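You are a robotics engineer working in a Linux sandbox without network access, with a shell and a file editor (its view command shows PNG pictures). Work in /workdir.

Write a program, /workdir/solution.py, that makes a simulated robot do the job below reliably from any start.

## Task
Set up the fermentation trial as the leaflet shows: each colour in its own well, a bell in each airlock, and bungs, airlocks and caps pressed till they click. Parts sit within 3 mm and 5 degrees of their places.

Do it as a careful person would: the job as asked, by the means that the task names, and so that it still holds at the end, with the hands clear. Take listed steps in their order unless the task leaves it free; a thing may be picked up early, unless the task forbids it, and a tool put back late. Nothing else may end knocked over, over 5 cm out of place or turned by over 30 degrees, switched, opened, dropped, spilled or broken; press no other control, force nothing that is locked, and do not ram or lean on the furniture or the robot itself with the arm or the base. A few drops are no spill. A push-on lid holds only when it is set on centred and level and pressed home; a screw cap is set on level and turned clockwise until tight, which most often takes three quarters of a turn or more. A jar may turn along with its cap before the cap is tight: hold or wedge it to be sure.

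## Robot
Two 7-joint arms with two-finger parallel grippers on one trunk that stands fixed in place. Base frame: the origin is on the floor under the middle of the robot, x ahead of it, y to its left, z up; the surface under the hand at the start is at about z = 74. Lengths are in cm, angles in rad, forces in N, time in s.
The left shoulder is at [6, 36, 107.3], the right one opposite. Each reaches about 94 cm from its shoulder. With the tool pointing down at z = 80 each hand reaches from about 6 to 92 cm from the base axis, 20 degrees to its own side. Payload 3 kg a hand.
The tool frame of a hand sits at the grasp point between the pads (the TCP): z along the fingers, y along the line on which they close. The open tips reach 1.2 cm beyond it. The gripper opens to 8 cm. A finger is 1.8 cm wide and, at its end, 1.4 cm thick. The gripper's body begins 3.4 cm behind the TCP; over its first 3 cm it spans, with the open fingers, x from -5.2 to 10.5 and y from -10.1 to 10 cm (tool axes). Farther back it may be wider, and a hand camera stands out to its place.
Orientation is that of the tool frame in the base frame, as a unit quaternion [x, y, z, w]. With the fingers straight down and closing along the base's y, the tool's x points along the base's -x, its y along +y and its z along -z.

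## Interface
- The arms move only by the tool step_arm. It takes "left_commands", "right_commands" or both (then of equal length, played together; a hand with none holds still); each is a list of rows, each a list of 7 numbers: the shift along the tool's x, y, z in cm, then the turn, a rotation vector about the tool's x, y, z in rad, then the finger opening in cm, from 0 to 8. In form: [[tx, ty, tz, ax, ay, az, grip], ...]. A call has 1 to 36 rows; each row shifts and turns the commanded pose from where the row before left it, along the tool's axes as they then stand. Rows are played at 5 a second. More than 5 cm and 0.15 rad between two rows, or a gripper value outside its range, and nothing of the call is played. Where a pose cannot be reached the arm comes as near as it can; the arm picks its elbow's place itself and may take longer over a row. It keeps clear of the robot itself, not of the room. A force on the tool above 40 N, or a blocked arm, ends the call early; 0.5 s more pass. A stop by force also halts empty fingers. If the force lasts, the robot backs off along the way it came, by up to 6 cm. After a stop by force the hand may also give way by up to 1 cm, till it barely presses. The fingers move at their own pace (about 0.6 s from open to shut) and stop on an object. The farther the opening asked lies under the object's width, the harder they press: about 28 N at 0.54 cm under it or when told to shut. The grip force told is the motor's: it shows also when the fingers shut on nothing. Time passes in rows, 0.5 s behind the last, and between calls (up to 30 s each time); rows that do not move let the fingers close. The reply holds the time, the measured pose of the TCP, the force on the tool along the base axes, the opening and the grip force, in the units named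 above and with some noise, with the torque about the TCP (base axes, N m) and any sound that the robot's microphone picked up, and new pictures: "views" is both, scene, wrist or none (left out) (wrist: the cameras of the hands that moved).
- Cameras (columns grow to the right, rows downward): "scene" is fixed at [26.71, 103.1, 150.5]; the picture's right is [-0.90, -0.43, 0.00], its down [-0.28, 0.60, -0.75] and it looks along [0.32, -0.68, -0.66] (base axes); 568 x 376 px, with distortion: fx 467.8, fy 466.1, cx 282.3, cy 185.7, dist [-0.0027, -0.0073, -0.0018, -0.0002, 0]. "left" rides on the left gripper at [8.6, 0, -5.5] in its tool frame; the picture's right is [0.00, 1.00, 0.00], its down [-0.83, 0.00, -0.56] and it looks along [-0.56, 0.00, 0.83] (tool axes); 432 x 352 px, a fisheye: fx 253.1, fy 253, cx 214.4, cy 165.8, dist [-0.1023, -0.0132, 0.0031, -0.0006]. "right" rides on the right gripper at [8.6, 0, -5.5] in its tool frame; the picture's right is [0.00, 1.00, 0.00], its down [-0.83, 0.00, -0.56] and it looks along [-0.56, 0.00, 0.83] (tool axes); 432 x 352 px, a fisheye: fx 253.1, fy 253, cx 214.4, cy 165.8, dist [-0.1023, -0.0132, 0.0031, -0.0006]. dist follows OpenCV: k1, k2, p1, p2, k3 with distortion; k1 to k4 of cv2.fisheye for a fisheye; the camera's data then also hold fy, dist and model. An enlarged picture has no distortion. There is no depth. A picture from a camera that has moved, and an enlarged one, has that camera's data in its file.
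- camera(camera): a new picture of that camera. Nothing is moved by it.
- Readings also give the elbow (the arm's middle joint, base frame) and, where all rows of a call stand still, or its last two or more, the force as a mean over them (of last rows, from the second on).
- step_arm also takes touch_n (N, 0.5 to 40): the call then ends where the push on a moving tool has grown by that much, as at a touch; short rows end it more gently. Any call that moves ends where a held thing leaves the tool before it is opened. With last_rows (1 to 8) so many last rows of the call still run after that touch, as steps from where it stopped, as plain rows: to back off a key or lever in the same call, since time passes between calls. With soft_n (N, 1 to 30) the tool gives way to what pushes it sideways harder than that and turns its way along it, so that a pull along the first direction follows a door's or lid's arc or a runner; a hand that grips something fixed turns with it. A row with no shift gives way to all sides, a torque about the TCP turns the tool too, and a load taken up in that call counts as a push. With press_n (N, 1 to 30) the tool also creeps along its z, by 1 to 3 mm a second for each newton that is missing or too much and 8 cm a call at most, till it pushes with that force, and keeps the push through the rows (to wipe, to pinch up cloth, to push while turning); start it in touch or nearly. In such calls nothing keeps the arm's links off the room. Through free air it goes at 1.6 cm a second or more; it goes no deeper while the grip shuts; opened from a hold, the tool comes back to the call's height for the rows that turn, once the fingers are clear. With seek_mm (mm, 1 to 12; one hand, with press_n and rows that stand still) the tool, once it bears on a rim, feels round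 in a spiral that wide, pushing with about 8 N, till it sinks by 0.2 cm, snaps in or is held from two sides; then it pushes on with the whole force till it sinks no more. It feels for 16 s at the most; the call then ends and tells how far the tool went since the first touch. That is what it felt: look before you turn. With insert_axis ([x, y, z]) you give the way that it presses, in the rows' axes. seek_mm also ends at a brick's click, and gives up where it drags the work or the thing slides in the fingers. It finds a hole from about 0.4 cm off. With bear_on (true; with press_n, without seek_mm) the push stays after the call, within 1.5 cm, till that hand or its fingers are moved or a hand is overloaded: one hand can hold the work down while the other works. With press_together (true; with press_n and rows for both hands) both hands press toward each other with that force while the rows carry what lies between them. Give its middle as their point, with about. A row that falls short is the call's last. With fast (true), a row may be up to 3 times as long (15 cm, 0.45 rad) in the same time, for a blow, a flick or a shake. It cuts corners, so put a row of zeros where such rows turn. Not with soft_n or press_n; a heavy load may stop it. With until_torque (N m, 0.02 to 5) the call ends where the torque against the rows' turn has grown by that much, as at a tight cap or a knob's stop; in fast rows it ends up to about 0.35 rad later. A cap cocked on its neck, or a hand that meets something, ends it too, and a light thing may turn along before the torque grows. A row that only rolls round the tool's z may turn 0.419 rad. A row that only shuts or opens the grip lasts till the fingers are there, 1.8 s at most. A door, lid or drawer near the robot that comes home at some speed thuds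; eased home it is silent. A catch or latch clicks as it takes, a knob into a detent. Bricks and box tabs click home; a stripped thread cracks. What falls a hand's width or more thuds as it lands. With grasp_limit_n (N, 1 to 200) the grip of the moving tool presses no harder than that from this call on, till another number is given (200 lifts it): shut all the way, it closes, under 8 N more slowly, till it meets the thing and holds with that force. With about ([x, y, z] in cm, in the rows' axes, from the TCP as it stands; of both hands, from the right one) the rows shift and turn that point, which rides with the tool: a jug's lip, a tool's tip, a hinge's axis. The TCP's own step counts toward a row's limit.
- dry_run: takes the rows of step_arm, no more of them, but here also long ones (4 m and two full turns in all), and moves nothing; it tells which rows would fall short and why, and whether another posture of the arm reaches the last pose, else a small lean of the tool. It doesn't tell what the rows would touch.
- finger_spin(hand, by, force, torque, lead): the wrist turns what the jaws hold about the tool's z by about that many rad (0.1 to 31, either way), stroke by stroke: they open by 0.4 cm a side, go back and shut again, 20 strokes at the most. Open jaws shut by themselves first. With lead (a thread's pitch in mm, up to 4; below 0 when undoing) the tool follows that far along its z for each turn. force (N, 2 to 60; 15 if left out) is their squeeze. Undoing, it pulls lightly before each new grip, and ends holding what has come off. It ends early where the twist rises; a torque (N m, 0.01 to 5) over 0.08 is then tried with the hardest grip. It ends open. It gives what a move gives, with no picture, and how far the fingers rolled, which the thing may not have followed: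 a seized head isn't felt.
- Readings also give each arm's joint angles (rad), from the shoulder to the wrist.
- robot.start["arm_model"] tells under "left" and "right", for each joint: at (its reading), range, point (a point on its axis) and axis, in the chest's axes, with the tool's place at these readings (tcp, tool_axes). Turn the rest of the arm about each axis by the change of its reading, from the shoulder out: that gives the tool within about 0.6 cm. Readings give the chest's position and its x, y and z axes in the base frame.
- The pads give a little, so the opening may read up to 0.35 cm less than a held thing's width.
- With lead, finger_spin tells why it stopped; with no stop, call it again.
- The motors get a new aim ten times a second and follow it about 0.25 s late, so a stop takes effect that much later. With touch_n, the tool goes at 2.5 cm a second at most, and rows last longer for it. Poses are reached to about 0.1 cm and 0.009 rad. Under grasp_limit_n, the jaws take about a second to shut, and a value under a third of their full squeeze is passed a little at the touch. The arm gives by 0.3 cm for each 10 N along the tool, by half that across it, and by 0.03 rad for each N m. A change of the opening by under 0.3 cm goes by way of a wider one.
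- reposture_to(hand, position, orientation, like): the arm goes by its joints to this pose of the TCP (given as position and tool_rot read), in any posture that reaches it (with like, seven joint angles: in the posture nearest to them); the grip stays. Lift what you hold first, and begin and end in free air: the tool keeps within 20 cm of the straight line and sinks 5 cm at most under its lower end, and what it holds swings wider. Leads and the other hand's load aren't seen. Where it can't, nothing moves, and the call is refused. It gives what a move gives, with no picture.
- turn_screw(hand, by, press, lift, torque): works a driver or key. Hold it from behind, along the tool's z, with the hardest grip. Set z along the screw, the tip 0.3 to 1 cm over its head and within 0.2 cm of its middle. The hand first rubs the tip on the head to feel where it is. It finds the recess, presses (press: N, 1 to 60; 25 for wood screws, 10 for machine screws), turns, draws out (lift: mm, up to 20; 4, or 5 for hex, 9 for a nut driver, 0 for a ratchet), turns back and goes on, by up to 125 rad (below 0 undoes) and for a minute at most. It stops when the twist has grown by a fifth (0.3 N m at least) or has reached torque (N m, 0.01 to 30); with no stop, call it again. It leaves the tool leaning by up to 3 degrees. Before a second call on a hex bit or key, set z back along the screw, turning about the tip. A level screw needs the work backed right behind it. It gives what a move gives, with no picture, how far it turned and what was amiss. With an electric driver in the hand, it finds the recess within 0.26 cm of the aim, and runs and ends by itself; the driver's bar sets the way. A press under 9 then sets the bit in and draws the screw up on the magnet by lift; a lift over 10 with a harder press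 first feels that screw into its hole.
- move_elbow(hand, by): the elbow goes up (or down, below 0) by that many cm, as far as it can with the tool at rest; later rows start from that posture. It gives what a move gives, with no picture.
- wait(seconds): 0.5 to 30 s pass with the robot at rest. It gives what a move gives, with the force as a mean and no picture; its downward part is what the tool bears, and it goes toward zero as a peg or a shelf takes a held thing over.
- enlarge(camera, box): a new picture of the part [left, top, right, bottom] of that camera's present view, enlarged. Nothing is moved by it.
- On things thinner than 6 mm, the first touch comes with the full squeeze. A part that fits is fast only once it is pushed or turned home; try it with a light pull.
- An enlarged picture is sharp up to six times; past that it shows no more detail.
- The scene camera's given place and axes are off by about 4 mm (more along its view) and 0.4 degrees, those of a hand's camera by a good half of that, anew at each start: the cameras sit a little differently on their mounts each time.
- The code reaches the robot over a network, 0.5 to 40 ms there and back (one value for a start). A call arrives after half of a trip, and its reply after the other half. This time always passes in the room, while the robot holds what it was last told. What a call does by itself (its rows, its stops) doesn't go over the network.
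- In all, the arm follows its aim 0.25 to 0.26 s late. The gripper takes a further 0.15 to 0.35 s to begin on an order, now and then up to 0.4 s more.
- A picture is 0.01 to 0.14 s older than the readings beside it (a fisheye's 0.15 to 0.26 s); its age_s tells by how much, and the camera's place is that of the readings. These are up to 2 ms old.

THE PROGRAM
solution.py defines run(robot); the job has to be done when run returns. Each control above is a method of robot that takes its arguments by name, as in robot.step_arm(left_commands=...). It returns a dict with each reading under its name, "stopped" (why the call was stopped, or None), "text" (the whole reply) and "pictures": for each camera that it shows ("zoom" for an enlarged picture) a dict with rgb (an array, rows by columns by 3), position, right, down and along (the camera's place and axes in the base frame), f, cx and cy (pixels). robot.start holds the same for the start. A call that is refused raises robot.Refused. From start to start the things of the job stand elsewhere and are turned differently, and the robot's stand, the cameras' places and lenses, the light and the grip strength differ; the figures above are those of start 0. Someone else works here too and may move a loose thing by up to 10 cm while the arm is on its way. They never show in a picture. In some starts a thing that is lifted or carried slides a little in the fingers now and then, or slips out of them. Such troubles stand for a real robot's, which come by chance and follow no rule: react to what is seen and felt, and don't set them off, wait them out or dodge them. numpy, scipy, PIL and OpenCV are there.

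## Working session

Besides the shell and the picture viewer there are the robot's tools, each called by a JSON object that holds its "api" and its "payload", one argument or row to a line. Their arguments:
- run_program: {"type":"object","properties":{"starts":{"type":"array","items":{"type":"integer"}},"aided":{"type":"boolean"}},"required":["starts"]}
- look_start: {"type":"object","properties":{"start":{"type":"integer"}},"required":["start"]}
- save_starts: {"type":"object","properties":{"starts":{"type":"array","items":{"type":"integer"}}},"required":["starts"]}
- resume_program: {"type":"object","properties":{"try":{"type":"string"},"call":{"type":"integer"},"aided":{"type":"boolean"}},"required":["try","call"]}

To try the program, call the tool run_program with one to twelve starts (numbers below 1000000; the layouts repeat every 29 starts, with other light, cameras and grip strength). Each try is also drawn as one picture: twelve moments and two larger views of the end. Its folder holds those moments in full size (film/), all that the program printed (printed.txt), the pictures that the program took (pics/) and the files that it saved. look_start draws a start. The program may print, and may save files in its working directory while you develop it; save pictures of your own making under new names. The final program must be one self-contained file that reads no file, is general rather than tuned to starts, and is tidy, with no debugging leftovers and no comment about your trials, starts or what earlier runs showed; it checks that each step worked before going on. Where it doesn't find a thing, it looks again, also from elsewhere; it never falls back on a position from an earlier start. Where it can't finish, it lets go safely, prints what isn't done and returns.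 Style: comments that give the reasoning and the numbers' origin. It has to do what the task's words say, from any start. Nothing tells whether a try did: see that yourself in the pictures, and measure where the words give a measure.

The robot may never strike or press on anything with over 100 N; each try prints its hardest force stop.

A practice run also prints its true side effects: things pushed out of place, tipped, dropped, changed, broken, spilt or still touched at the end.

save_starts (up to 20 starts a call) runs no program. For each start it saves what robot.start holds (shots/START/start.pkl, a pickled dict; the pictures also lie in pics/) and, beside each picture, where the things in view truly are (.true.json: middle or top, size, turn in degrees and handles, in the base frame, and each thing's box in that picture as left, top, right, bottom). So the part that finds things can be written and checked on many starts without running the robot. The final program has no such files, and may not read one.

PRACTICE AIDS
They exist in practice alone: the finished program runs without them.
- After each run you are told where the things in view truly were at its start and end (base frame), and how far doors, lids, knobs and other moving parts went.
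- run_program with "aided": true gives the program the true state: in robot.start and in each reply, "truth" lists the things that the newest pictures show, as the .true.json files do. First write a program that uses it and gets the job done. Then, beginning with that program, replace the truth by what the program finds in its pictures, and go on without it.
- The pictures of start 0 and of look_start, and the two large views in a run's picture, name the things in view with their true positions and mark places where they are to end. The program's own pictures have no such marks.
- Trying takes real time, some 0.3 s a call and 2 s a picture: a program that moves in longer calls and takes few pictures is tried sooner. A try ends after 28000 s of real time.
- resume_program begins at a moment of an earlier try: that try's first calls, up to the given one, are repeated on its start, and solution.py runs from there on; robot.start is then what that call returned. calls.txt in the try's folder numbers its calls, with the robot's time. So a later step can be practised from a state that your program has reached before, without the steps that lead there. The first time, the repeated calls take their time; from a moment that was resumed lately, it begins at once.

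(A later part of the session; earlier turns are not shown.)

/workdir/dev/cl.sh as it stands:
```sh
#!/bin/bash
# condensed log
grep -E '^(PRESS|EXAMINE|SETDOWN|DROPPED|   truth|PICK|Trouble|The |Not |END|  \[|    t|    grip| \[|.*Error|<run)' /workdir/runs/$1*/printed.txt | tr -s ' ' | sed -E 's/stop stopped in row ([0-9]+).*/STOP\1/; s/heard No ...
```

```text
truly, at the start (base frame, cm): bottle block middle [71.2, 10.8, 79.9], turned -94.0 degrees; neck plate middle [82.4, 5.8, 76.0], turned -87.0 degrees; red label bottle middle [69.8, 46.9, 79.9], turned 77.0 degrees; airlock bell middle [74.3, -37.0, 75.4], turned -168.0 degrees; green label bottle middle [67.0, 36.5, 79.9], turned 151.0 degrees; airlock bell middle [49.3, 2.7, 75.4], turned -130.0 degrees; blue label bottle middle [56.5, 13.6, 79.9], turned -93.0 degrees; airlock bell middle [54.6, -17.9, 75.4], turned -23.0 degrees; red bung middle [71.1, 60.6, 75.5], turned -79.0 degrees; red airlock middle [57.4, -7.4, 77.7], turned -173.0 degrees; red dust cap middle [65.3, -39.8, 74.7], turned 6.0 degrees; green bung middle [76.1, 34.1, 75.5], turned -82.0 degrees; green airlock middle [66.6, -26.9, 77.7], turned 61.0 degrees; green dust cap middle [67.4, -18.7, 74.7], turned -18.0 degrees; blue bung middle [84.8, 37.8, 75.5], turned 172.0 degrees; blue airlock middle [61.5, 2.4, 77.7], turned 101.0 degrees
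truly, at the end (base frame, cm): bottle block middle [71.2, 10.8, 79.9], turned -94.0 degrees; neck plate middle [71.2, 10.7, 84.2], turned -94.0 degrees; red label bottle middle [71.8, 19.2, 80.7], turned 50.0 degrees; airlock bell middle [70.7, 2.2, 91.0], turned -136.0 degrees; green label bottle middle [71.2, 10.7, 80.7], turned 132.0 degrees; airlock bell middle [71.3, 10.9, 91.0], turned -122.0 degrees; blue label bottle middle [70.8, 2.3, 80.7], turned -85.0 degrees; airlock bell middle [71.9, 19.2, 91.0], turned -4.0 degrees; red bung middle [71.8, 19.2, 86.6], turned -113.0 degrees; red airlock middle [71.8, 19.2, 89.6], turned -140.0 degrees; red dust cap middle [71.8, 19.2, 93.2], turned -174.0 degrees; green bung middle [71.2, 10.7, 86.6], turned -98.0 degrees; green airlock middle [71.2, 10.7, 89.6], turned 130.0 degrees; green dust cap middle [71.2, 10.7, 93.2], turned 73.0 degrees; blue bung middle [70.8, 2.3, 86.6], turned -168.0 degrees; blue airlock middle [70.8, 2.3, 89.6], turned 108.0 degrees
0.15] F [0.2, -0.2, -0.5] open 5.77 heard None stop None
    t1022 right {'touch_n': 3} left [-0.01 -0.11  0.09] F [0.7, 0.2, 0.1] open 5.77 heard None stop None
    grip 3.95
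  [142] t1039 measure_held red cap sup 1.00/51 d [-0.14 -0.08  0.03] r [0.    0.007 0.   ] at [69.49 17.23 97.87]
  [143] t1039 measure_held red cap sup 1.00/51 d [-0.14 -0.08  0.02] r [0.    0.012 0.   ] at [69.49 17.22 97.87]
  [144] t1039 seat red airlock sup 0.87/135 d [-0.18  0.08 -0.01] r [-0.     0.001 -0.   ] at [71.74 19.15 89.55]
    t1044 right {'touch_n': 6} left [-0.05 -0.07 -1.02] F [0.1, -0.3, 0.5] open 3.95 heard None stop stopped in row 11 (right hand): the force on the tool changed by as much as was asked; the commanded pose now 
    t1046 right {'touch_n': 11} left [ 0.05  0.05 -2.17] F [-0.3, -0.2, 0.5] open 3.95 heard snap stop stopped in row 11 (right hand): the force on the tool changed by as much as was asked; the commanded pose now 
  [145] t1050 inspect red cap sup 0.97/63 d [-0.    0.04  0.07] r [ 0.004  0.006 -0.   ] at [71.73 19.18 93.24]
The trial is set up.
                                                                                                                                                                                                                                                                                                                                                                                                                                                                                                                                                                                                                                                                                                                                                                                                                                                                                                                                                                                                                                                                                                                                                                                                                                                                                                                                                                                                                                                        
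END seated 16 cpu 170

start 145: the program ran to its end; ended at 1441 s after 743 calls; force stops 0; side effects: none; picture: runs/035_start145/film.png
truly, at the start (base frame, cm): bottle block middle [65.5, 20.0, 79.9], turned -90.0 degrees; neck plate middle [78.8, 17.5, 76.0], turned -85.0 degrees; red label bottle middle [67.5, 74.1, 79.9], turned 67.0 degrees; airlock bell middle [57.1, -22.3, 75.4], turned 53.0 degrees; green label bottle middle [58.1, 48.4, 79.9], turned 6.0 degrees; airlock bell middle [39.0, -6.1, 75.4], turned -107.0 degrees; blue label bottle middle [78.4, 63.4, 79.9], turned 150.0 degrees; airlock bell middle [44.1, -5.9, 75.4], turned 52.0 degrees; red bung middle [55.2, 27.2, 75.5], turned -74.0 degrees; red airlock middle [51.0, 17.3, 77.7], turned -98.0 degrees; red dust cap middle [42.8, 10.2, 74.7], turned -25.0 degrees; green bung middle [66.5, 39.5, 75.5], turned 10.0 degrees; green airlock middle [66.2, -0.1, 77.7], turned 27.0 degrees; green dust cap middle [68.8, -29.5, 74.7], turned -119.0 degrees; blue bung middle [70.7, 45.7, 75.5], turned 27.0 degrees; blue airlock middle [71.7, -2.7, 77.7], turned 0.0 degrees
truly, at the end (base frame, cm): bottle block middle [65.5, 20.0, 79.9], turned -90.0 degrees; neck plate middle [65.4, 20.0, 84.2], turned 90.0 degrees; red label bottle middle [65.5, 28.6, 80.7], turned 25.0 degrees; airlock bell middle [65.6, 28.7, 91.0], turned 95.0 degrees; green label bottle middle [65.4, 20.1, 80.7], turned -23.0 degrees; airlock bell middle [65.4, 11.6, 91.0], turned -71.0 degrees; blue label bottle middle [65.5, 11.5, 80.7], turned 161.0 degrees; airlock bell middle [65.4, 19.9, 91.0], turned 84.0 degrees; red bung middle [65.5, 28.6, 86.6], turned -45.0 degrees; red airlock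 middle [65.5, 28.6, 89.6], turned -109.0 degrees; red dust cap middle [65.5, 28.6, 93.2], turned 5.0 degrees; green bung middle [65.4, 20.1, 86.5], turned 138.0 degrees; green airlock middle [65.4, 20.1, 89.6], turned -26.0 degrees; green dust cap middle [65.4, 20.1, 93.2], turned 159.0 degrees; blue bung middle [65.5, 11.5, 86.6], turned -2.0 degrees; blue airlock middle [65.5, 11.5, 89.6], turned 64.0 degrees
.1, 0.3, 0.4] open 5.84 heard None stop None
    t1418 left {'touch_n': 3} left [ 0.05  0.04 -0.02] F [-0.4, -0.5, -0.1] open 5.84 heard None stop None
    grip 3.99
  [159] t1426 measure_held red cap sup 0.94/48 d [ 0.05 -0.06  0.02] r [0.001 0.    0.   ] at [66.75 25.84 97.84]
  [160] t1426 measure_held red cap sup 0.94/48 d [ 0.05 -0.06  0.02] r [0.001 0.    0.   ] at [66.75 25.84 97.84]
  [161] t1426 seat red airlock sup 0.91/151 d [ 0.01  0.05 -0.01] r [-0.    -0.001  0.   ] at [65.43 28.58 89.55]
    t1431 left {'touch_n': 6} left [-0.06 -0.12 -1.3 ] F [0.1, -0.6, 0.2] open 3.99 heard None stop stopped in row 9 (left hand): the force on the tool changed by as much as was asked; the commanded pose now li
    t1434 left {'touch_n': 11} left [ 0.07  0.06 -1.9 ] F [-0.4, -0.8, 0.2] open 3.99 heard snap stop stopped in row 12 (left hand): the force on the tool changed by as much as was asked; the commanded pose now l
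  [162] t1438 inspect red cap sup 1.00/63 d [-0.03 -0.02  0.04] r [0.01  0.001 0.   ] at [65.4  28.57 93.22]
Not every joint was heard to click.
                                                                                                                                                                                                                                                                                                                                                                                                                                                                                                                                                                                                                                                                                                                                                                                                                                                                                                                                                                                                                                                                                                                                                                                                                                                                                                                                                                                                                                                        
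END seated 16 cpu 207
```

```bash
cd /workdir/dev; for s in 118 122 123 125 126 130 133 129 158 150 132; do echo == $s; ./cl.sh 035_start$s 130 | grep -E 'Trouble|PRESS|EXAMINE|press_n|pop|thud|SHORT|Not '; done; echo == 145;  ./cl.sh 035_start145 150 | awk '/PICK.*bung/{p=1} /PICK.*cap/{p=0} p' | grep -vE "'touch_n': (4.5|3)}|grip|measure_held| pick " 
```

```text
== 118
Trouble t354 Changed the hand touched something on its way down to the plate
== 122
Trouble t472 Changed the green bung did not come up with the hand
EXAMINE t570 [60] green bung [72.7 35.6 75.6] [ 0. 0. -1.] score 0.72 -> [72.73 35.58 75.55] [-0.01 0. -1. ]
PRESS t649 HANDOVER green bung left
 t806 right {'touch_n': 4} left [-0.03 0.02 -0.74] F [0.4, -0.8, -0.1] open 3.2 heard snap, pop STOP17
PRESS t810 press_from_beside ('bung', 0) {'snap': 6, 'pop': 1}
== 123
Trouble t429 Changed something unknown lies near [70. 18.]
PRESS t549 press_from_above ('bung', 0) {'snap': 1}
 t725 right {'touch_n': 4} left [ 0.09 0.02 -0.63] F [-0.2, -0.2, -0.9] open 3.21 heard snap, pop STOP17
PRESS t729 press_from_beside ('bung', 2) {'snap': 6, 'pop': 1}
 t952 right {'press_n': 8, 'seek_mm': 4} left [-0.06 -0.26 0.7 ] F [0.7, -0.3, -0.9] open 3.92 heard snap STOP3
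== 125
EXAMINE t204 [11] red airlock [ 84.5 -35.1 75.7] [1. 0. 0.] score 0.61 -> [ 84.89 -35.04 75.59] [ 1. 0.03 -0.01]
EXAMINE t229 [12] yellow bell [ 88.7 -23. 75.4] [0. 0. 1.] score 0.60 -> [ 88.67 -22.89 75.41] [ 0. -0.01 1. ]
Trouble t479 Changed the hand touched something on its way down to the plate
EXAMINE t585 [53] red airlock [ 84.9 -35. 75.7] [1. 0. 0.] score 0.68 -> [ 84.9 -35.01 75.61] [ 1. 0.03 -0.01]
PRESS t716 press_from_above ('bung', 0) {'snap': 1}
 t850 right {'press_n': 8, 'seek_mm': 4} left [ 0.03 -0.02 2. ] F [-0.7, -0.7, 0.1] open 3.2 heard snap STOP3
 t939 left {'touch_n': 4} left [-0.01 0.07 -0.72] F [-0.2, 0.1, 0.6] open 3.15 heard snap, pop STOP17
PRESS t943 press_from_beside ('bung', 2) {'snap': 6, 'pop': 1}
 t1206 right {'press_n': 8, 'seek_mm': 4} left [-0.01 -0.43 0.71] F [-0.6, -1.3, -0.5] open 3.98 heard snap STOP3
 t1208 right {} left [-0.03 -0.06 -0.06] F [0.2, -0.1, -0.3] open 5.5 heard pop 
PRESS t1211 press_from_beside ('bung', 2) {'snap': 10, 'pop': 2}
== 126
 t351 left {'press_n': 8, 'seek_mm': 4} left [-0.04 0.1 1.8 ] F [-0.6, 1.6, 6.2] open 3.09  
PRESS t500 press_from_above ('bung', 2) {'snap': 2}
 t590 right {'press_n': 8, 'seek_mm': 4} left [-0.01 0.04 1.99] F [0.7, 0.0, 0.8] open 3.25 heard snap, pop STOP3
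PRESS t594 press_from_beside ('bung', 0) {'snap': 5, 'pop': 1}
 t676 right {'touch_n': 9} left [-0.04 -0.02 -2.01] F [0.1, -0.3, 1.6] open 3.14 heard snap, pop STOP8
PRESS t680 press_from_beside ('bung', 1) {'snap': 7, 'pop': 2}
 t866 left {'press_n': 8, 'seek_mm': 4} left [-0.45 -0.05 0.61] F [-0.6, -0.3, 2.0] open 3.99  STOP3
== 130
 t335 left {'press_n': 8, 'seek_mm': 4} left [0.05 0.17 1.89] F [0.3, 5.1, 7.0] open 3.12  
 t623 right {} left [0. 0.02 0.02] F [0.4, 0.1, 0.0] open 4.69 heard pop 
PRESS t626 press_from_beside ('bung', 1) {'snap': 6, 'pop': 1}
 t877 left {'press_n': 8, 'seek_mm': 4} left [-0.05 -0.14 0.59] F [0.2, -0.7, 1.4] open 3.95 heard snap STOP3
== 133
 t526 right {'touch_n': 4} left [ 0.05 0.01 -0.79] F [-0.3, -0.3, -0.8] open 3.24 heard snap, pop STOP16
PRESS t531 press_from_beside ('bung', 1) {'snap': 4, 'pop': 1}
Trouble t698 Changed something unknown lies near [ 75. -29.]
== 129
PRESS t440 press_from_above ('bung', 1) {}
 t636 right {} left [0.07 0.07 0. ] F [0.7, 0.6, -0.4] open 4.65 heard pop 
PRESS t639 press_from_beside ('bung', 2) {'snap': 6, 'pop': 1}
Trouble t685 Changed something unknown lies near [ 51. -26.]
== 158
PRESS t433 press_from_above ('bung', 1) {}
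Trouble t509 Trouble the left arm stopped short
Trouble t805 Trouble the right arm stopped short
== 150
 t355 left {'press_n': 8, 'seek_mm': 4} left [ 0.12 -0.09 1.75] F [-0.2, -0.3, 0.0] open 5.42  STOP3
 t534 right {'touch_n': 9} left [-0.02 0.02 -1.99] F [1.0, 0.0, 0.2] open 3.25 heard snap, pop STOP8
PRESS t538 press_from_beside ('bung', 0) {'snap': 5, 'pop': 1}
== 132
 t368 left {'press_n': 8, 'seek_mm': 4} left [0.16 0.13 1.74] F [0.7, 0.5, 0.3] open 5.43  STOP3
Trouble t500 Trouble the right arm stopped short
EXAMINE t599 [85] green airlock [ 57.3 -16.3 75.7] [ 0.62 -0.79 0. ] score 0.73 -> [ 57.3 -16.29 75.61] [ 0.62 -0.79 -0.01]
 t771 right {'press_n': 8, 'seek_mm': 4} left [0.04 0.02 1.92] F [-0.2, -0.8, 7.2] open 3.16 heard snap, pop 
PRESS t775 press_from_beside ('bung', 1) {'snap': 6, 'pop': 1}
== 145
PICK t678 blue bung at [70.6 45.8 75.6] left cost 0.5 tilt -0 off [0. 0.] final True roll -1.7
 [70] t703 seat blue bottle sup 0.59/39 d [-0.08 0.18 -0.01] r [-0. -0. 0.] at [65.41 11.56 80.66]
 t708 left {'touch_n': 5} left [-0.01 0.13 -0.87] F [-0.7, 0.3, -0.6] open 3.2 heard snap STOP14
 [71] t712 inspect blue bung sup 1.00/54 d [-0.04 -0.16 0.05] r [ 0.002 -0. 0. ] at [65.38 11.4 86.53]
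PICK t712 green bung at [66.4 39.4 75.5] left cost 2.9 tilt -25 off [0. 0.] final True roll -2.2
 t732 left {} left [ -1.03 -19.51 9.44] F [-1.0, -0.7, 1.3] open 0.0  STOP1
Trouble t732 Trouble the left arm stopped short
The green bung has slipped out of the fingers.
 [77] LOCATE 11 red cap [42.6 10.1] 0.89 | red bung [55.1 27. ] 0.87 | green cap [ 71.8 -29.3] 0.85 | yellow bell [ 57. -22.3] 0.80 | blue cap [54.7 -
 [78] t826 fit_fallen green bung sup 0.80/223 d [-0.06 0.01 0.03] r [-0. 0.004 -0.001] at [72.5 39.06 75.52]
 [79] t826 fit_fallen green bung sup 0.77/190 d [-0.05 -0. -1.63] r [ 0.008 0.005 -0.001] at [72.49 39.06 73.92]
 [81] t826 fit_fallen green bung sup 0.81/224 d [-0.29 0.23 0.74] r [-0.286 -0.282 -0.001] at [72.5 39.06 75.52]
 [82] t826 fit_fallen green bung sup 0.81/223 d [-0.38 0.01 0.74] r [-0. -0.401 -0.001] at [72.5 39.06 75.52]
 [83] t826 fit_fallen green bung sup 0.81/222 d [-0.29 -0.22 0.74] r [ 0.286 -0.282 -0.001] at [72.5 39.06 75.52]
 [84] t826 fit_fallen green bung sup 0.81/222 d [-0.06 -0.32 0.76] r [ 0.404 0.004 -0.001] at [72.5 39.06 75.52]
 [85] t826 fit_fallen green bung sup 0.81/222 d [ 0.17 -0.23 0.78] r [ 0.283 0.284 -0.001] at [72.5 39.07 75.52]
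 [87] t826 fit_fallen green bung sup 0.80/224 d [0.17 0.24 0.77] r [-0.281 0.293 0. ] at [72.5 39.07 75.53]
EXAMINE t826 [87] green bung [72.4 39.1 75.6] [ 0. 0. -1.] score 0.75 -> [72.5 39.06 75.52] [-0. 0. -1.]
 truth [('green bung', [72.6, 39.1, 75.5], 180)]
PICK t826 red bung at [55.1 27. 75.6] left cost 1.3 tilt -0 off [0. 0.] final True roll 0.4
 [92] t851 seat red bottle sup 0.71/38 d [-0. 0.21 0.01] r [-0. 0. -0.] at [65.41 28.51 80.69]
 t856 left {'touch_n': 5} left [ 0.01 0.03 -0.84] F [0.7, 0.4, -0.6] open 3.22 heard snap STOP13
 [93] t860 inspect red bung sup 1.00/54 d [-0.03 -0.03 0.03] r [ 0. -0. -0.] at [65.38 28.48 86.55]
PICK t860 green bung at [72.5 39.1 75.5] left cost 0.9 tilt -170 off [ 0. -0.] final False roll 1.3
PRESS t876 HANDOVER green bung left
 t931 right {'touch_n': 2} left [-0.07 0.08 -0.45] F [-0.1, 0.4, 0.0] open 3.23  STOP8
SETDOWN t933 green bung [ 42. -24. 75.6] [-0. -0. 1.]
PICK t933 green bung at [ 42. -24. 75.6] left cost 0.4 tilt -0 off [0. 0.] final True roll -0.4
 [105] t965 seat green bottle sup 0.72/39 d [-0.01 0.25 -0.01] r [-0. 0. 0.] at [65.38 20.07 80.66]
 t970 left {'touch_n': 5} left [-0.08 -0.01 -0.86] F [0.2, 0.1, 0.2] open 3.17 heard snap STOP14
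 [106] t974 inspect green bung sup 1.00/54 d [ 0.07 -0.04 0.07] r [0.001 0.001 0. ] at [65.45 20.04 86.56]
PICK t974 green airlock at [66.1 -0.2 77.7] right cost 2.7 tilt -15 off [0. 0.] final True roll -1.7
 [111] t1008 seat green bung sup 1.00/54 d [ 0.25 -0.03 0.04] r [ 0. -0. -0.] at [65.63 20.04 86.53]
 t1012 right {'touch_n': 4} left [ 0.04 -0.04 -2.59] F [-0.2, 0.5, 0.2] open 3.22  STOP7
 t1016 right {'touch_n': 6} left [0.02 0.08 0.05] F [-0.2, 0.4, 0.7] open 3.21  
 t1018 right {'touch_n': 9} left [ 0.02 -0.03 -1.98] F [-0.2, 0.1, 0.7] open 3.21 heard snap STOP9
 t1019 right {} left [ 0.05 0.07 -0.02] F [-0.2, -0.1, 0.1] open 4.74 heard pop 
 [112] t1022 inspect green airlock sup 0.86/155 d [-0.05 -0.09 -0.12] r [ 0.007 -0.007 -0. ] at [65.58 19.96 89.46]
PRESS t1022 press_from_beside ('bung', 1) {'thud': 1, 'snap': 4, 'pop': 1}
 t1040 right {'touch_n': 7} left [-0.07 -0.06 -1.91] F [-0.2, -0.1, 1.1] open 3.15  STOP6
 t1042 right {'touch_n': 11} left [ 0.03 0. -2.3 ] F [0.1, -0.3, 0.2] open 3.15  STOP8
PRESS t1045 press_from_above ('bung', 2) {'thud': 1, 'snap': 4, 'pop': 1}
 t1065 left {'touch_n': 2} left [-0.16 -0.06 -0.69] F [0.1, 0.1, 0.9] open 1.22  STOP19
 t1067 left {'touch_n': 7} left [-0.05 -0.01 -1.9 ] F [-0.6, 0.9, 0.6] open 1.22  STOP5
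 t1069 left {'touch_n': 11} left [-0.03 -0.01 -2.29] F [-0.1, -1.0, 0.6] open 1.22  STOP7
 t1072 left {'touch_n': 16} left [ 0. 0.04 -2.79] F [-0.4, 0.2, 0.6] open 1.22  STOP10
PRESS t1074 press_from_above ('bung', 0) {'thud': 1, 'snap': 4, 'pop': 1}
 t1084 left {'touch_n': 2} left [-0.24 0.09 -0.71] F [-0.1, 0.0, -0.1] open 1.26  STOP17
 t1085 left {'touch_n': 7} left [ 0.08 -0.02 -1.9 ] F [0.9, 0.7, 0.4] open 1.25  STOP6
 t1087 left {'touch_n': 11} left [ 0. -0.02 -2.3 ] F [-0.2, -0.2, 0.5] open 1.26  STOP8
 t1090 left {'touch_n': 16} left [-0.07 0.05 -2.8 ] F [-0.5, 0.1, 0.0] open 1.26  STOP11
PRESS t1093 press_from_above ('airlock', 1) {'thud': 1, 'snap': 4, 'pop': 1}
 t1102 left {'touch_n': 2} left [-0.09 -0.05 -0.68] F [0.4, -0.3, 1.4] open 1.21  STOP18
 t1104 left {'touch_n': 6} left [ 0.01 -0.02 -1.79] F [0.3, 0.8, 0.5] open 1.21  STOP6
 t1105 left {'touch_n': 9} left [ 0. -0.01 -2.1 ] F [0.1, 0.5, 0.2] open 1.21  STOP6
 t1108 left {'touch_n': 13} left [-0.02 0. -2.5 ] F [-0.8, 0.0, 0.1] open 1.21  STOP10
PICK t1111 blue airlock at [71.5 -2.9 77.7] left cost 1.1 tilt 5 off [0. 0.] final True roll -2.9
 [118] t1134 seat blue bung sup 1.00/54 d [ 0.02 -0.02 0.03] r [ 0. -0. -0.] at [65.37 11.44 86.51]
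 t1139 left {'touch_n': 4} left [-0.06 0.07 -0.6 ] F [0.5, 0.9, 0.6] open 3.17 heard snap, pop STOP18
 [119] t1144 inspect blue airlock sup 0.85/155 d [ 0.04 -0.06 -0.1 ] r [-0.005 0.006 -0. ] at [65.41 11.38 89.47]
PRESS t1144 press_from_beside ('bung', 0) {'thud': 1, 'snap': 5, 'pop': 2}
 t1158 left {'touch_n': 7} left [-0.03 -0. -1.95] F [-0.3, 0.7, 0.2] open 3.12 heard snap STOP4
PICK t1161 red airlock at [50.9 17.3 77.7] left cost 0.9 tilt 5 off [0. 0.] final True roll -0.3
 [125] t1187 seat red bung sup 1.00/54 d [ 0.09 -0.08 0.01] r [ 0. -0. -0.] at [65.5 28.43 86.52]
 t1192 left {'touch_n': 4} left [ 0.07 -0.02 -0.61] F [0.2, -0.4, -0.3] open 3.27 heard snap STOP18
 [126] t1197 inspect red airlock sup 0.89/153 d [-0.03 0.08 -0.12] r [-0.008 -0.005 -0. ] at [65.46 28.51 89.46]
PICK t1197 yellow bell at [44. -6.1 75.4] left cost 0.4 tilt -0 off [0. 0.] final True roll -2.2
 [131] t1230 seat green airlock sup 0.84/155 d [-0.3 0.01 -0.03] r [-0.001 0.001 0. ] at [65.33 20.05 89.55]
 t1235 left {'touch_n': 2.5} left [-0.01 0.16 0.04] F [0.6, -0.4, 1.3] open 2.12  STOP11
 [132] t1239 inspect yellow bell sup 0.57/51 d [ 0.02 -0.17 0.08] r [ 0.002 -0.002 0. ] at [65.34 19.88 90.96]
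PICK t1239 yellow bell at [38.9 -6.2 75.4] left cost 0.2 tilt -0 off [0. 0.] final True roll -2.1
 [137] t1262 seat blue airlock sup 0.90/155 d [ 0.08 0.02 -0.02] r [-0.001 0.001 -0. ] at [65.46 11.46 89.54]
 t1266 left {'touch_n': 2.5} left [ 0.04 -0.05 0.01] F [0.4, -0.6, 0.2] open 2.11  
 [138] t1271 inspect yellow bell sup 0.49/51 d [-0.05 0.05 0.04] r [ 0.002 -0.002 0. ] at [65.4 11.5 90.91]
PICK t1271 yellow bell at [ 57. -22.3 75.4] left cost 0.3 tilt 10 off [0. 0.] final True roll -2.1
 [143] t1292 seat red airlock sup 0.90/143 d [-0.08 0.1 -0.01] r [-0. 0.002 0. ] at [65.42 28.53 89.57]
 t1297 left {'touch_n': 2.5} left [-0.1 -0.06 -0.03] F [0.2, 0.0, 0.2] open 2.16  
 [144] t1301 inspect yellow bell sup 0.51/51 d [ 0.06 0.12 -0.02] r [ 0.003 -0.003 -0. ] at [65.47 28.65 90.87]
```

```bash
cd /workdir/dev; wc -l src/*; cat src/60_job*
```

```text
   222 src/00_model.py
   113 src/10_vision.py
   246 src/20_find.py
   244 src/30_measure.py
   327 src/40_arm.py
   168 src/50_plan.py
   179 src/55_scene.py
   516 src/60_job.py
  2015 total


# ---------------------------------------------------------------- the job

ATTEMPTS = 10           # troubles that are put up with in each step of the leaflet
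ACTIONS = 60            # in each step; ten times what three parts need if all goes well
SURVEY_Z = 108.0        # clears the leaflet, which is the tallest thing


class Job:
    def __init__(self, robot):
        self.sounds = Counter()     # all that the microphone has picked up
        self.arms = [Arm(robot, name, self.sounds) for name in ("left", "right")]
        self.scene = Scene(self.arms)
        self.uncalibrated = list(self.arms)
        self.surveys = 0
        self.oddities = []          # places where a picture showed something that is no part
        self.unheard = 0            # clicks that are missing although every joint was pressed again

    # ------------------------------------------------------------ looking

    def park(self, arm):
        """Out of the other arm's way, and of its camera's."""
        home = shift(40, 54 * arm.side, 112) @ FINGERS_DOWN
        if norm(arm.tool[:3, 3] - home[:3, 3]) > 2:
            arm.travel(home, self.scene.obstacles())

    def engage(self, arm):
        for other in self.arms:
            if other is not arm:
                self.park(other)

    def tour(self, arm, tools, take):
        """A picture from each of the poses that the arm can get to."""
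        self.engage(arm)
        views = []
        for tool in tools:
            if arm.route(tool, self.scene.obstacles()):
                with contextlib.suppress(Trouble):      # the other poses make up for one that is missed
                    arm.travel(tool, self.scene.obstacles(), grip=None if arm.held else 8.0)
                    arm.settle()
                    views.append(take())
        return views

    def survey_views(self):
        """Pictures of the whole table; every other survey looks from other places and sides."""
        again = self.surveys % 2
        self.surveys += 1
        views = []
        for arm, lanes in zip(self.arms, ((52, 18), (-38, -8))):
            stations = [(36, 0, 0), (56, 0, 0), (74, 0, -15)]      # x, heading and tilt
            if again:
                stations = [(46, 0, 0), (64, -120 * arm.side, 20), (76, -120 * arm.side, 20)]
            tools = [shift(x, lane + 6 * again * arm.side, SURVEY_Z) @ turn("z", heading) @ leaning(0, tilt)
                     for lane, order in zip(lanes, (stations, stations[::-1])) for x, heading, tilt in order]
            views += self.tour(arm, tools, arm.look)
        return views

    def circle_round(self, arm, thing, points, margin, count):
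        """Up to count enlarged pictures of the points on a thing, from sides as unlike as can be."""
        tools = np.array([shift(*points.mean(0)) @ turn("z", spin) @ leaning(0, tilt) @ shift(*(-CAMERA_PLACE - far * CAMERA_SIGHT))
                          for spin in range(0, 360, 15) for tilt, far in ((-20, 34), (0, 26), (25, 24), (50, 26))])
        posture, things = postures(arm.side, tools), self.scene.obstacles()
        room = np.minimum(arm_clearance(tools, posture, things), clearance(carry(tools, arm.outline()), things) + 0.7)
        usable = (posture.strain < 1.5) & (room > 2.5)
        if not usable.any():
            return []
        tools, rolls = tools[usable], posture.roll[usable]
        chosen = [np.abs(facing(thing, carry(tools, CAMERA_PLACE[None])[:, 0])).argmax()]      # one that shows an end
        while len(chosen) < min(count, len(tools)):
            chosen.append(np.min([norm(rotation_vector(np.linalg.inv(tools[i]) @ tools)) for i in chosen], 0).argmax())
        return self.tour(arm, tools[sorted(chosen, key=lambda i: rolls[i])], lambda: arm.zoom(points, margin))

    def calibrate(self, arm):
        """Find the camera's error on its mount from views of the block's rings from all sides."""
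        block = self.scene.block
        views = self.circle_round(arm, block, carry(block.pose, edges_of(block, None)[:, :3]), 1.0, 6)
        fit = Fit(block, views, [0.5, 0.5, 0.1, 0.002, 0.002, 0.03], camera=arm.camera)
        if len(views) < 4 or fit.support < 0.8:
            arm.camera.correction = np.eye(4)
            raise Changed(f"the {arm.name} camera could not be calibrated on the block")
        block.pose = fit.pose

    def survey(self):
        scene = self.scene
        views = self.survey_views()
        if self.uncalibrated:
            for arm in self.arms:
                arm.camera.balance([view for view in views if view.camera is arm.camera])
            scene.table = Table(views)
            scene.locate_big_things(views)
            while self.uncalibrated:
                self.calibrate(self.uncalibrated[-1])
                self.uncalibrated.pop()
        scene.locate(views)
        for part in scene.loose:        # parts that stand freely score 0.65 or more
            if not part.examined and (part.score < 0.6 or not part.upright()):
                self.examine(part)

    def examine(self, part):
        """Look at a part from all round, since after a fall it may lie in any way."""
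        part.examined = True
        arm = min(self.arms, key=lambda arm: norm(shoulder(arm.side) - part.middle()) + 20 * bool(arm.held))
        views = self.circle_round(arm, part, surface(part.solids(), 5.0), 2.5, 3)
        fit = views and fit_fallen(part, views, self.scene.things(part))
        if fit and fit.support > 0.55:
            part.pose = fit.thing.turned(turn("x", 180 * upside_down(fit.thing, views)))

    def check_surroundings(self, arm):
        """Raise Changed if the hand camera shows something where the table should be bare."""
        view = arm.look()
        for centre, _, counts in patches(view, view.labels(self.scene.things(), self.scene.table)):
            place = view.ground(centre, TABLE_Z)
            shadow = counts[DARK] > 0.7 * counts.sum()
            if not shadow and norm(place - arm.tool[:3, 3]) < 35 and all(norm(place - old) > 4 for old in self.oddities):
                self.oddities.append(place)
                raise Changed(f"something unknown lies near {place[:2].round()}")

    def measure(self, arm, thing, spread, others, frame=None, near=None):
        """Fit a thing in an enlarged picture of it, or of its edges within near = (point, distance)."""
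        points = visible_edges(thing, arm.view_from(arm.tool), others)[:, :3]
        if near:
            points = points[norm(points - near[0]) < near[1]]
        if len(points) < 8:
            points = thing.middle()[None]
        return Fit(thing, [arm.zoom(points, 0.4 + 1.5 * max(spread[:3]))], spread, others, frame)

    def measure_held(self, arm):
        """Parts can slide between the pads, and swing about the line on which they close.

        Returns whether the part is held so differently that the plan has to be made anew.
        """
        snug, slack = [0.15, 0.1, 0.15, 0.005, 0.02, 0.005], [0.5, 0.1, 0.5, 0.005, 0.09, 0.005]
        fit = self.measure(arm, arm.load(), snug, [], arm.tool)
        slid = Fit(arm.load(), fit.views, slack, frame=arm.tool)
        if slid.support > fit.support + 0.08:
            fit = slid
        if fit.support < 0.65:
            views = [arm.look()]
            swung = [Fit(arm.held.at(arm.tool @ turn("y", angle) @ arm.held.pose), views, slack, frame=arm.tool)
                     for angle in range(-90, 91, 10)]
            rough = max(swung, key=lambda fit: fit.support * min(fit.samples, 60))
            fit = max(fit, self.measure(arm, rough.thing, snug, [], arm.tool), key=lambda fit: fit.support)
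        if fit.support < 0.45:
            raise Trouble(f"the {arm.held} cannot be made out in the fingers")
        change = np.linalg.inv(arm.load().pose) @ fit.pose
        arm.held.pose = np.linalg.inv(arm.tool) @ fit.pose
        if arm.held.kind == "plate" and arm.grasp.final:
            # The block is too far off to share the camera's error at the fingers, and these centre the plate.
            arm.held.pose[1, 3] = 0
        return norm(change[:3, 3]) > 0.8 or norm(rotation_vector(change)) > 0.1

    # ------------------------------------------------------------ picking up and putting down

    def hover(self, arm, tool, grip=None):
        """Go to above a tool pose, still over all loose parts, and see that the way down is free."""
        self.engage(arm)
        lowest = carry(tool, np.vstack([arm.outline(), BODY_POINTS]))[:, 2].min()
        arm.travel(shift(z=max(HOVER, self.scene.ceiling() + 1 - lowest)) @ tool, self.scene.obstacles(), grip)
        arm.settle()
        self.check_surroundings(arm)

    @staticmethod
    def grip(arm, part, grasp, tool):
        """Go down from over the tool pose and shut the fingers on the part."""
        arm.move(shift(z=HOVER - 1) @ tool, pace=2)
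        # The last stretch is slow, as the fingertips may end just over the table.
        if arm.play([shift(z=0.6) @ tool], touch_n=4.5) or arm.play([tool], pace=0.15, touch_n=3):
            if arm.tool[2, 3] > tool[2, 3] + 0.25:
                raise Changed(f"the hand touched something on its way down to the {part}")
            arm.rise(0.1)
        arm.shut_on(part, grasp)

    def pick(self, part, move):
        arm, grasp, others = move.arm, move.grasp, self.scene.things(part)
        self.hover(arm, move.tool, grasp.opening)
        twist = 0.03 if part.kind == "plate" else 0.15 * part.lying()
        fit = self.measure(arm, part, [0.5, 0.5, 0.03, 0.003, 0.003, twist], others)
        if not part.examined and fit.support > 0.3 and (fit.support < 0.65 or upside_down(fit.thing, fit.views)):
            return self.examine(part)
        if fit.support < 0.55:
            self.scene.loose.remove(part)
            raise Changed(f"the {part} is not where it was seen")
        tool = fit.pose @ np.linalg.inv(part.pose) @ move.tool
        part.pose = fit.pose
        if np.isinf(rate_tools(arm, part, grasp, (shift(z=0.15) @ tool)[None], others)[0][0]):
            raise Trouble(f"seen from close by, the {part} needs another grasp")
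        self.scene.loose.remove(part)
        self.grip(arm, part, grasp, tool)
        # The fingers centre and square the part; along them it stays as it was.
        miss = np.linalg.inv(arm.tool) @ tool
        arm.held = part.at(motion(miss[:3, 3] * [1, 0, 1], rotation_vector(miss) * [0, 1, 0]) @ np.linalg.inv(tool) @ part.pose)
        arm.grasp = grasp
        if arm.rise(HOVER) or not arm.holding():
            raise Changed(f"the {part} did not come up with the hand")
        return None

    @staticmethod
    def held_grasp(arm):
        return arm.grasp._replace(pose=np.linalg.inv(arm.held.pose))

    @staticmethod
    def let_go(arm):
        arm.set_grip(arm.grasp.opening - 0.3)
        arm.held = None
        arm.rise(HOVER)

    def set_down(self, arm):
        """Put the held part on open table, from where it can be taken to its seat."""
        scene, part, grasp = self.scene, arm.load(), self.held_grasp(arm)
        plan = scene.relay(part, [Move(0, arm, grasp, None, arm.roll)], scene.slot_of(part))
        if not plan:
            raise Trouble(f"there is no place to put the {part} down")
        move = best_move(arm, plan[1].at(BY_TOUCH @ plan[1].pose), grasp, scene.things())
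        rest = part.at(np.linalg.inv(BY_TOUCH) @ move.tool @ arm.held.pose)
        self.hover(arm, move.tool)
        if self.measure_held(arm):
            return
        tool = rest.pose @ np.linalg.inv(arm.held.pose)
        arm.move(shift(z=HOVER - 1) @ tool, shift(z=1.0) @ tool, pace=2)
        arm.play([shift(z=-0.5) @ tool], pace=0.15, touch_n=2)
        if arm.tool[2, 3] > tool[2, 3] + 0.5:
            raise Changed(f"the {part} met something over the table")
        self.let_go(arm)
        scene.loose.append(rest)

    def hand_over(self, giver):
        """Pass a part that is held by its foot to the other hand, whose fingers close crosswise."""
        taker, things = next(arm for arm in self.arms if arm is not giver), self.scene.obstacles()
        # Here both hands can point inwards with little strain, well above the assembly.
        meeting = giver.held.at(shift(63, 0, 114) @ turn("x", 90 * giver.side))
        move = best_move(giver, meeting, self.held_grasp(giver), things)
        if not move:
            raise Trouble(f"the {giver.held} cannot be passed to the other hand")
        self.engage(giver)
        giver.travel(move.tool, things)
        giver.settle()
        self.measure_held(giver)
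        part = giver.load()
        grasp = min(grasps_of(part.at(np.eye(4))), key=lambda grasp: grasp.cost)
        tools = part.pose @ spins_of(part) @ grasp.pose
        tools = tools[np.abs(tools[:, :3, 1] @ giver.tool[:3, 1]) < 0.06]       # within half a spin's step
        tool = tools[postures(taker.side, tools).strain.argmin()]
        taker.travel(tool @ shift(z=-10), things, grasp.opening)
        try:
            taker.move(tool, pace=0.4, touch_n=3)
            taker.shut_on(part, grasp)
            taker.held, taker.grasp = part.at(np.linalg.inv(taker.tool) @ part.pose), grasp
            giver.set_grip(giver.grasp.opening)
            giver.held = None
        finally:
            empty = giver if taker.held else taker
            empty.play([empty.command @ shift(z=-10)], pace=1.5)

    # ------------------------------------------------------------ seating

    def sighting(self, arm, tool, base, near):
        """A pose close to tool from which the held part does not hide its seat."""
        aside = unit(tool[:3, 1] * [1, 1, 0])
        ahead = np.cross(UP, aside)
        steps = np.array([a * ahead + b * aside for a in (0, -3, 3, -6, 6)
                          for b in (0, -4, 4, -7, 7, -11, 11, -15, 15)])
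        tools = np.array([shift(*step) @ tool for step in steps])
        posture, things = postures(arm.side, tools), self.scene.things()
        room = np.minimum(arm_clearance(tools, posture, things), clearance(carry(tools, arm.outline()), things))
        merit = np.full(len(tools), -np.inf)
        for i in np.flatnonzero(np.isfinite(posture.strain) & (room > 1.0)):
            hiding = self.scene.hiding(base) + [arm.held.at(tools[i] @ arm.held.pose)]
            points = visible_edges(base, arm.view_from(tools[i]), hiding)[:, :3]
            merit[i] = (norm(points - near[0]) < near[1]).sum() * (1 - 0.04 * norm(steps[i]))
        return tools[merit.argmax()]

    def seat(self, arm, slot, move):
        """Measure the held part and its seat with the same camera, so that its errors cancel, and join them."""
        scene = self.scene
        joint, base, goal = JOINTS[slot[0]], scene.base_of(slot), scene.goal(slot)
        near = (goal.pose[:3, 3] + joint.entry * UP, 30.0 if goal.kind == "plate" else 5.0)
        spin = np.linalg.inv(goal.pose) @ move.tool @ arm.held.pose
        spin[:3, 3] = 0
        # The block's pins stand higher than the wells' rims.
        height = max(joint.entry + 4, scene.ceiling() + 1 - goal.pose[2, 3])
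        over = shift(z=height) @ goal.pose @ spin @ np.linalg.inv(arm.held.pose)
        self.engage(arm)
        arm.travel(self.sighting(arm, over, base, near), scene.obstacles())
        arm.settle()
        if self.measure_held(arm):
            return
        fit = self.measure(arm, base, [0.15, 0.15, 0.02, 0.002, 0.002, 0.003 * (base is scene.block)],
                           scene.hiding(base) + [arm.load()], near=near)
        if fit.samples >= 20:       # else too little of it shows to improve on what is known
            if fit.support < 0.4:
                raise Changed(f"the {base} is not where it was")
            base.pose = fit.pose
        self.lower(arm, slot, scene.release_pose(slot, self.held_grasp(arm)).pose @ spin @ np.linalg.inv(arm.held.pose))
        self.let_go(arm)
        self.confirm(arm, slot)

    def lower(self, arm, slot, tool):
        """Lower the held part by touch until it is home, which it is with the hand at tool."""
        joint = JOINTS[slot[0]]
        entry = 1.6 if slot[0] == "bell" else joint.entry
        arm.move(shift(z=max(arm.tool[2, 3] - tool[2, 3] - 1, entry + 2)) @ tool, shift(z=entry + 0.6) @ tool, pace=1.5)
        snaps = self.sounds["snap"]
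        beyond = 0 if slot[0] == "bell" else 0.3 + 0.1 * joint.touch
        arm.play([shift(z=-beyond) @ tool], pace=0.2, touch_n=joint.touch)

        def caught():
            """A clicking part meets resistance on its way; the others slide right in."""
            gap = arm.tool[2, 3] - tool[2, 3]
            return self.sounds["snap"] == snaps and gap > (entry - 0.25 if joint.pushes else 0.3)

        if caught() and arm.holding():       # feel for the opening
            arm.play([arm.command] * 3, press_n=8, seek_mm=4, insert_axis=[*map(float, -arm.tool[2, :3])])
            if joint.base == "block":       # the search can end with the part still wedged a little high
                arm.push([joint.touch])
        if caught() or not arm.holding():
            raise Trouble(f"{self.scene.name(slot)} did not go in")
        if self.sounds["snap"] == snaps:        # the harder pushes are left until the part is free to settle
            arm.push(joint.pushes[:2])

    def inspect(self, arm, slot):
        """How far the part in this slot stands above its seat; None if none is seen there."""
        goal = self.scene.goal(slot)
        top = goal.middle() + goal.height() / 2 * UP
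        arm.settle()
        fit = self.measure(arm, goal, [0.1, 0.1, 0.3, 0.01, 0.01, 0], self.scene.hiding(goal),
                           near=(top, 30.0 if goal.kind == "plate" else 6.0))
        # A bell shows only dimly through the airlock's wall.
        return fit.state[2] if fit.support > (0.25 if goal.kind == "bell" else 0.5) else None

    def go_over(self, slot):
        """Bring a hand, its fingertips together, to above a slot's part; returns the move down onto it."""
        goal = self.scene.goal(slot)
        # At an opening of 1.2 cm the tips span an airlock's rim.
        between_necks = shift(x=WELLS[2] / 2 * (goal.kind == "plate"))
        grasp = Grasp(between_necks @ leaning(goal.height() + TIP, 0), 1.2, 1.2, 0, True)
        things = self.scene.things()
        moves = [best_move(arm, goal, grasp, things, things) for arm in self.arms if not arm.held]
        if not any(moves):
            raise Trouble(f"no hand can get over {self.scene.name(slot)}")
        move = min(filter(None, moves), key=lambda move: move.cost)
        self.engage(move.arm)
        move.arm.travel(shift(z=HOVER) @ move.tool, self.scene.obstacles() + [goal], grip=6.0)
        return move

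    def press_from_above(self, slot):
        """Press on the uppermost part of a stack with the fingertips; returns the arm that did it."""
        move = self.go_over(slot)
        arm = move.arm
        arm.set_grip(move.grasp.opening)
        arm.move(shift(z=2.5) @ move.tool, pace=1.5)
        snaps = self.sounds["snap"]
        arm.play([shift(z=-0.6) @ move.tool], pace=0.15, touch_n=2)
        if self.sounds["snap"] == snaps:
            arm.push(JOINTS[slot[0]].pushes or [JOINTS[slot[0]].touch])
        arm.rise(HOVER)
        arm.set_grip(6.0)
        return arm

    def press_from_beside(self, slot):
        """A joint takes only when its own part is pressed, so one that carries others is gripped."""
        part, things = self.scene.seated[slot], self.scene.things()
        stack = [other for (kind, well), other in self.scene.seated.items() if well == slot[1] and kind != "plate"]
        moves = [best_move(arm, part, grasp, things, stack) for arm in self.arms for grasp in side_grasps(part)]
        if not any(moves):
            return
        _, arm, grasp, tool, _ = min(filter(None, moves), key=lambda move: move.cost)
        self.hover(arm, shift(z=3) @ tool, grasp.opening)
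        self.grip(arm, part, grasp, tool)
        arm.push(JOINTS[slot[0]].pushes[:2])
        arm.set_grip(grasp.opening)
        arm.rise(HOVER + 3)

    def confirm(self, arm, slot):
        """Count the slot as filled only if the part is seen in its seat."""
        height = self.inspect(arm, slot)
        if height is not None and slot[0] != "bell" and height > 0.25:
            height = self.inspect(self.press_from_above(slot), slot)
        if height is None or height > 0.3:
            raise Changed(f"{self.scene.name(slot)} is not seen in its seat")
        self.scene.seated[slot] = self.scene.goal(slot)

    def clicks_missing(self):
        """A joint snaps as it takes and pops when it comes apart again."""
        joints = sum(bool(JOINTS[kind].pushes) for kind, _ in self.scene.seated)
        return joints - self.sounds["snap"] + self.sounds["pop"] - self.unheard > 0

    def fasten(self):
        """Press the joints again, the likeliest first, until each click is accounted for."""
        seated = self.scene.seated
        slots = [slot for slot in reversed(seated) if JOINTS[slot[0]].pushes]
        if self.sounds["snap"] >= len(slots):       # then one has popped, and the bungs bear most leverage
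            last = next(reversed(seated))[1]
            slots.sort(key=lambda slot: (slot[0] != "bung", slot[1] != last))
        for kind, well in slots:
            snaps = self.sounds["snap"]
            buried = kind != "cap" and ({"bung": "airlock", "airlock": "cap"}[kind], well) in seated
            (self.press_from_beside if buried else self.press_from_above)((kind, well))
            if self.sounds["snap"] > snaps:
                return
        self.unheard += 1

    # ------------------------------------------------------------ deciding what to do

    def relocate(self, part):
        """Move a part to where it is easier to get at; returns whether there was a way to."""
        picks = possible_picks(self.arms, part, self.scene.things(part))
        if picks and part.inverted():
            self.pick(part, picks[0])
            return True
        plan = picks and self.scene.relay(part, picks, self.scene.slot_of(part))
        if plan:
            self.pick(part, plan[0])
            while plan[0].arm.held:
                self.set_down(plan[0].arm)
        return bool(plan)

    def clear_way_to(self, part):
        """Move aside a neighbour that hems the part in."""
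        neighbours = sorted(self.scene.loose, key=lambda other: norm(other.middle() - part.middle()))[1:6]
        for count in (1, 2, 3):
            for group in itertools.combinations(neighbours, count):
                if possible_picks(self.arms, part, self.scene.things(part, *group)):
                    return any(self.relocate(other) for other in group)
        return False

    def make_room(self):
        """Fetch now a part that the growing assembly would put out of reach; returns whether it did."""
        for part in self.scene.loose:
            slot = self.scene.slot_of(part)
            later = self.scene.at_turn_of(slot, part)
            # A plate that needs two grasps is best fetched while the wells beside it are empty.
            fine = self.scene.transfer(part, slot, later) if part.kind == "plate" else possible_picks(self.arms, part, later)
            if not fine and (self.relocate(part) or self.clear_way_to(part)):
                return True
        return False

    def advance(self, slots):
        """One action towards filling one of these slots."""
        scene = self.scene
        for arm in self.arms:
            if arm.held:
                for slot in slots:
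                    move = scene.suits(arm.held, slot) and scene.seat_move(arm, slot, self.held_grasp(arm), scene.things())
                    if move:
                        return self.seat(arm, slot, move)
                by_foot = arm.held.upright()        # in the tool frame, whose z runs along the fingers
                return self.hand_over(arm) if by_foot else self.set_down(arm)
        if self.clicks_missing():
            return self.fasten()
        if not scene.seated and self.make_room():
            return None
        wanted = [(slot, part) for slot in slots for part in scene.loose if scene.suits(part, slot)]
        plans = [(scene.transfer(part, slot, scene.things(part)), slot, part) for slot, part in wanted]
        plans = [(move.cost + 2 * slots.index(slot), part, move) for move, slot, part in plans if move]
        if plans:       # a part that is awkward to get at waits until its neighbours are gone
            return self.pick(*min(plans, key=lambda plan: plan[0])[1:])
        if any(self.relocate(part) for _, part in wanted) or any(self.clear_way_to(part) for _, part in wanted):
            return None
        if wanted:
            raise Changed(f"no grasp was found for the {wanted[0][1]}")
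        # A part that is nowhere on the table may have dropped into its seat.
        return self.confirm(self.go_over(slots[0]).arm, slots[0])

    def recover(self, trouble):
        """Get the hands clear; returns whether the table has to be looked over again."""
        print(f"Trying again: {trouble}.")
        changed = isinstance(trouble, Changed)
        for arm in self.arms:
            arm.withdraw()
            if arm.held and not arm.holding():
                print(f"The {arm.held} has slipped out of the fingers.")
                arm.held, changed = None, True
        return changed

    def work(self):
        outdated = True
        for step in STEPS:
            troubles = actions = 0
            while (slots := [slot for slot in step if slot not in self.scene.seated]) or self.clicks_missing():
                if troubles == ATTEMPTS or actions == ACTIONS:
                    return
                actions += 1
                try:
                    if outdated:
                        self.survey()
                        outdated = False
                    self.advance(slots)
                except Trouble as trouble:
                    troubles += 1
                    outdated |= self.recover(trouble) or troubles % 2 == 0

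    def finish(self):
        """Put down what is held, take the hands away and tell what is left undone."""
        for arm in self.arms:
            with contextlib.suppress(Trouble):
                while arm.held:
                    self.set_down(arm)
            if arm.held:        # with no way to a free place, it is lowered by touch where it is
                arm.play([shift(z=TABLE_Z - arm.tool[2, 3]) @ arm.command], pace=0.3, touch_n=2)
                self.let_go(arm)
            with contextlib.suppress(Trouble):
                self.park(arm)
        undone = [self.scene.name(slot) for slot in SLOTS if slot not in self.scene.seated]
        if undone:
            print(f"Not in place: {', '.join(undone)}.")
        if self.unheard or self.clicks_missing():
            print("Not every joint was heard to click.")
        elif not undone:
            print("The trial is set up.")


def run(robot):
    job = Job(robot)
    job.work()
    job.finish()
```

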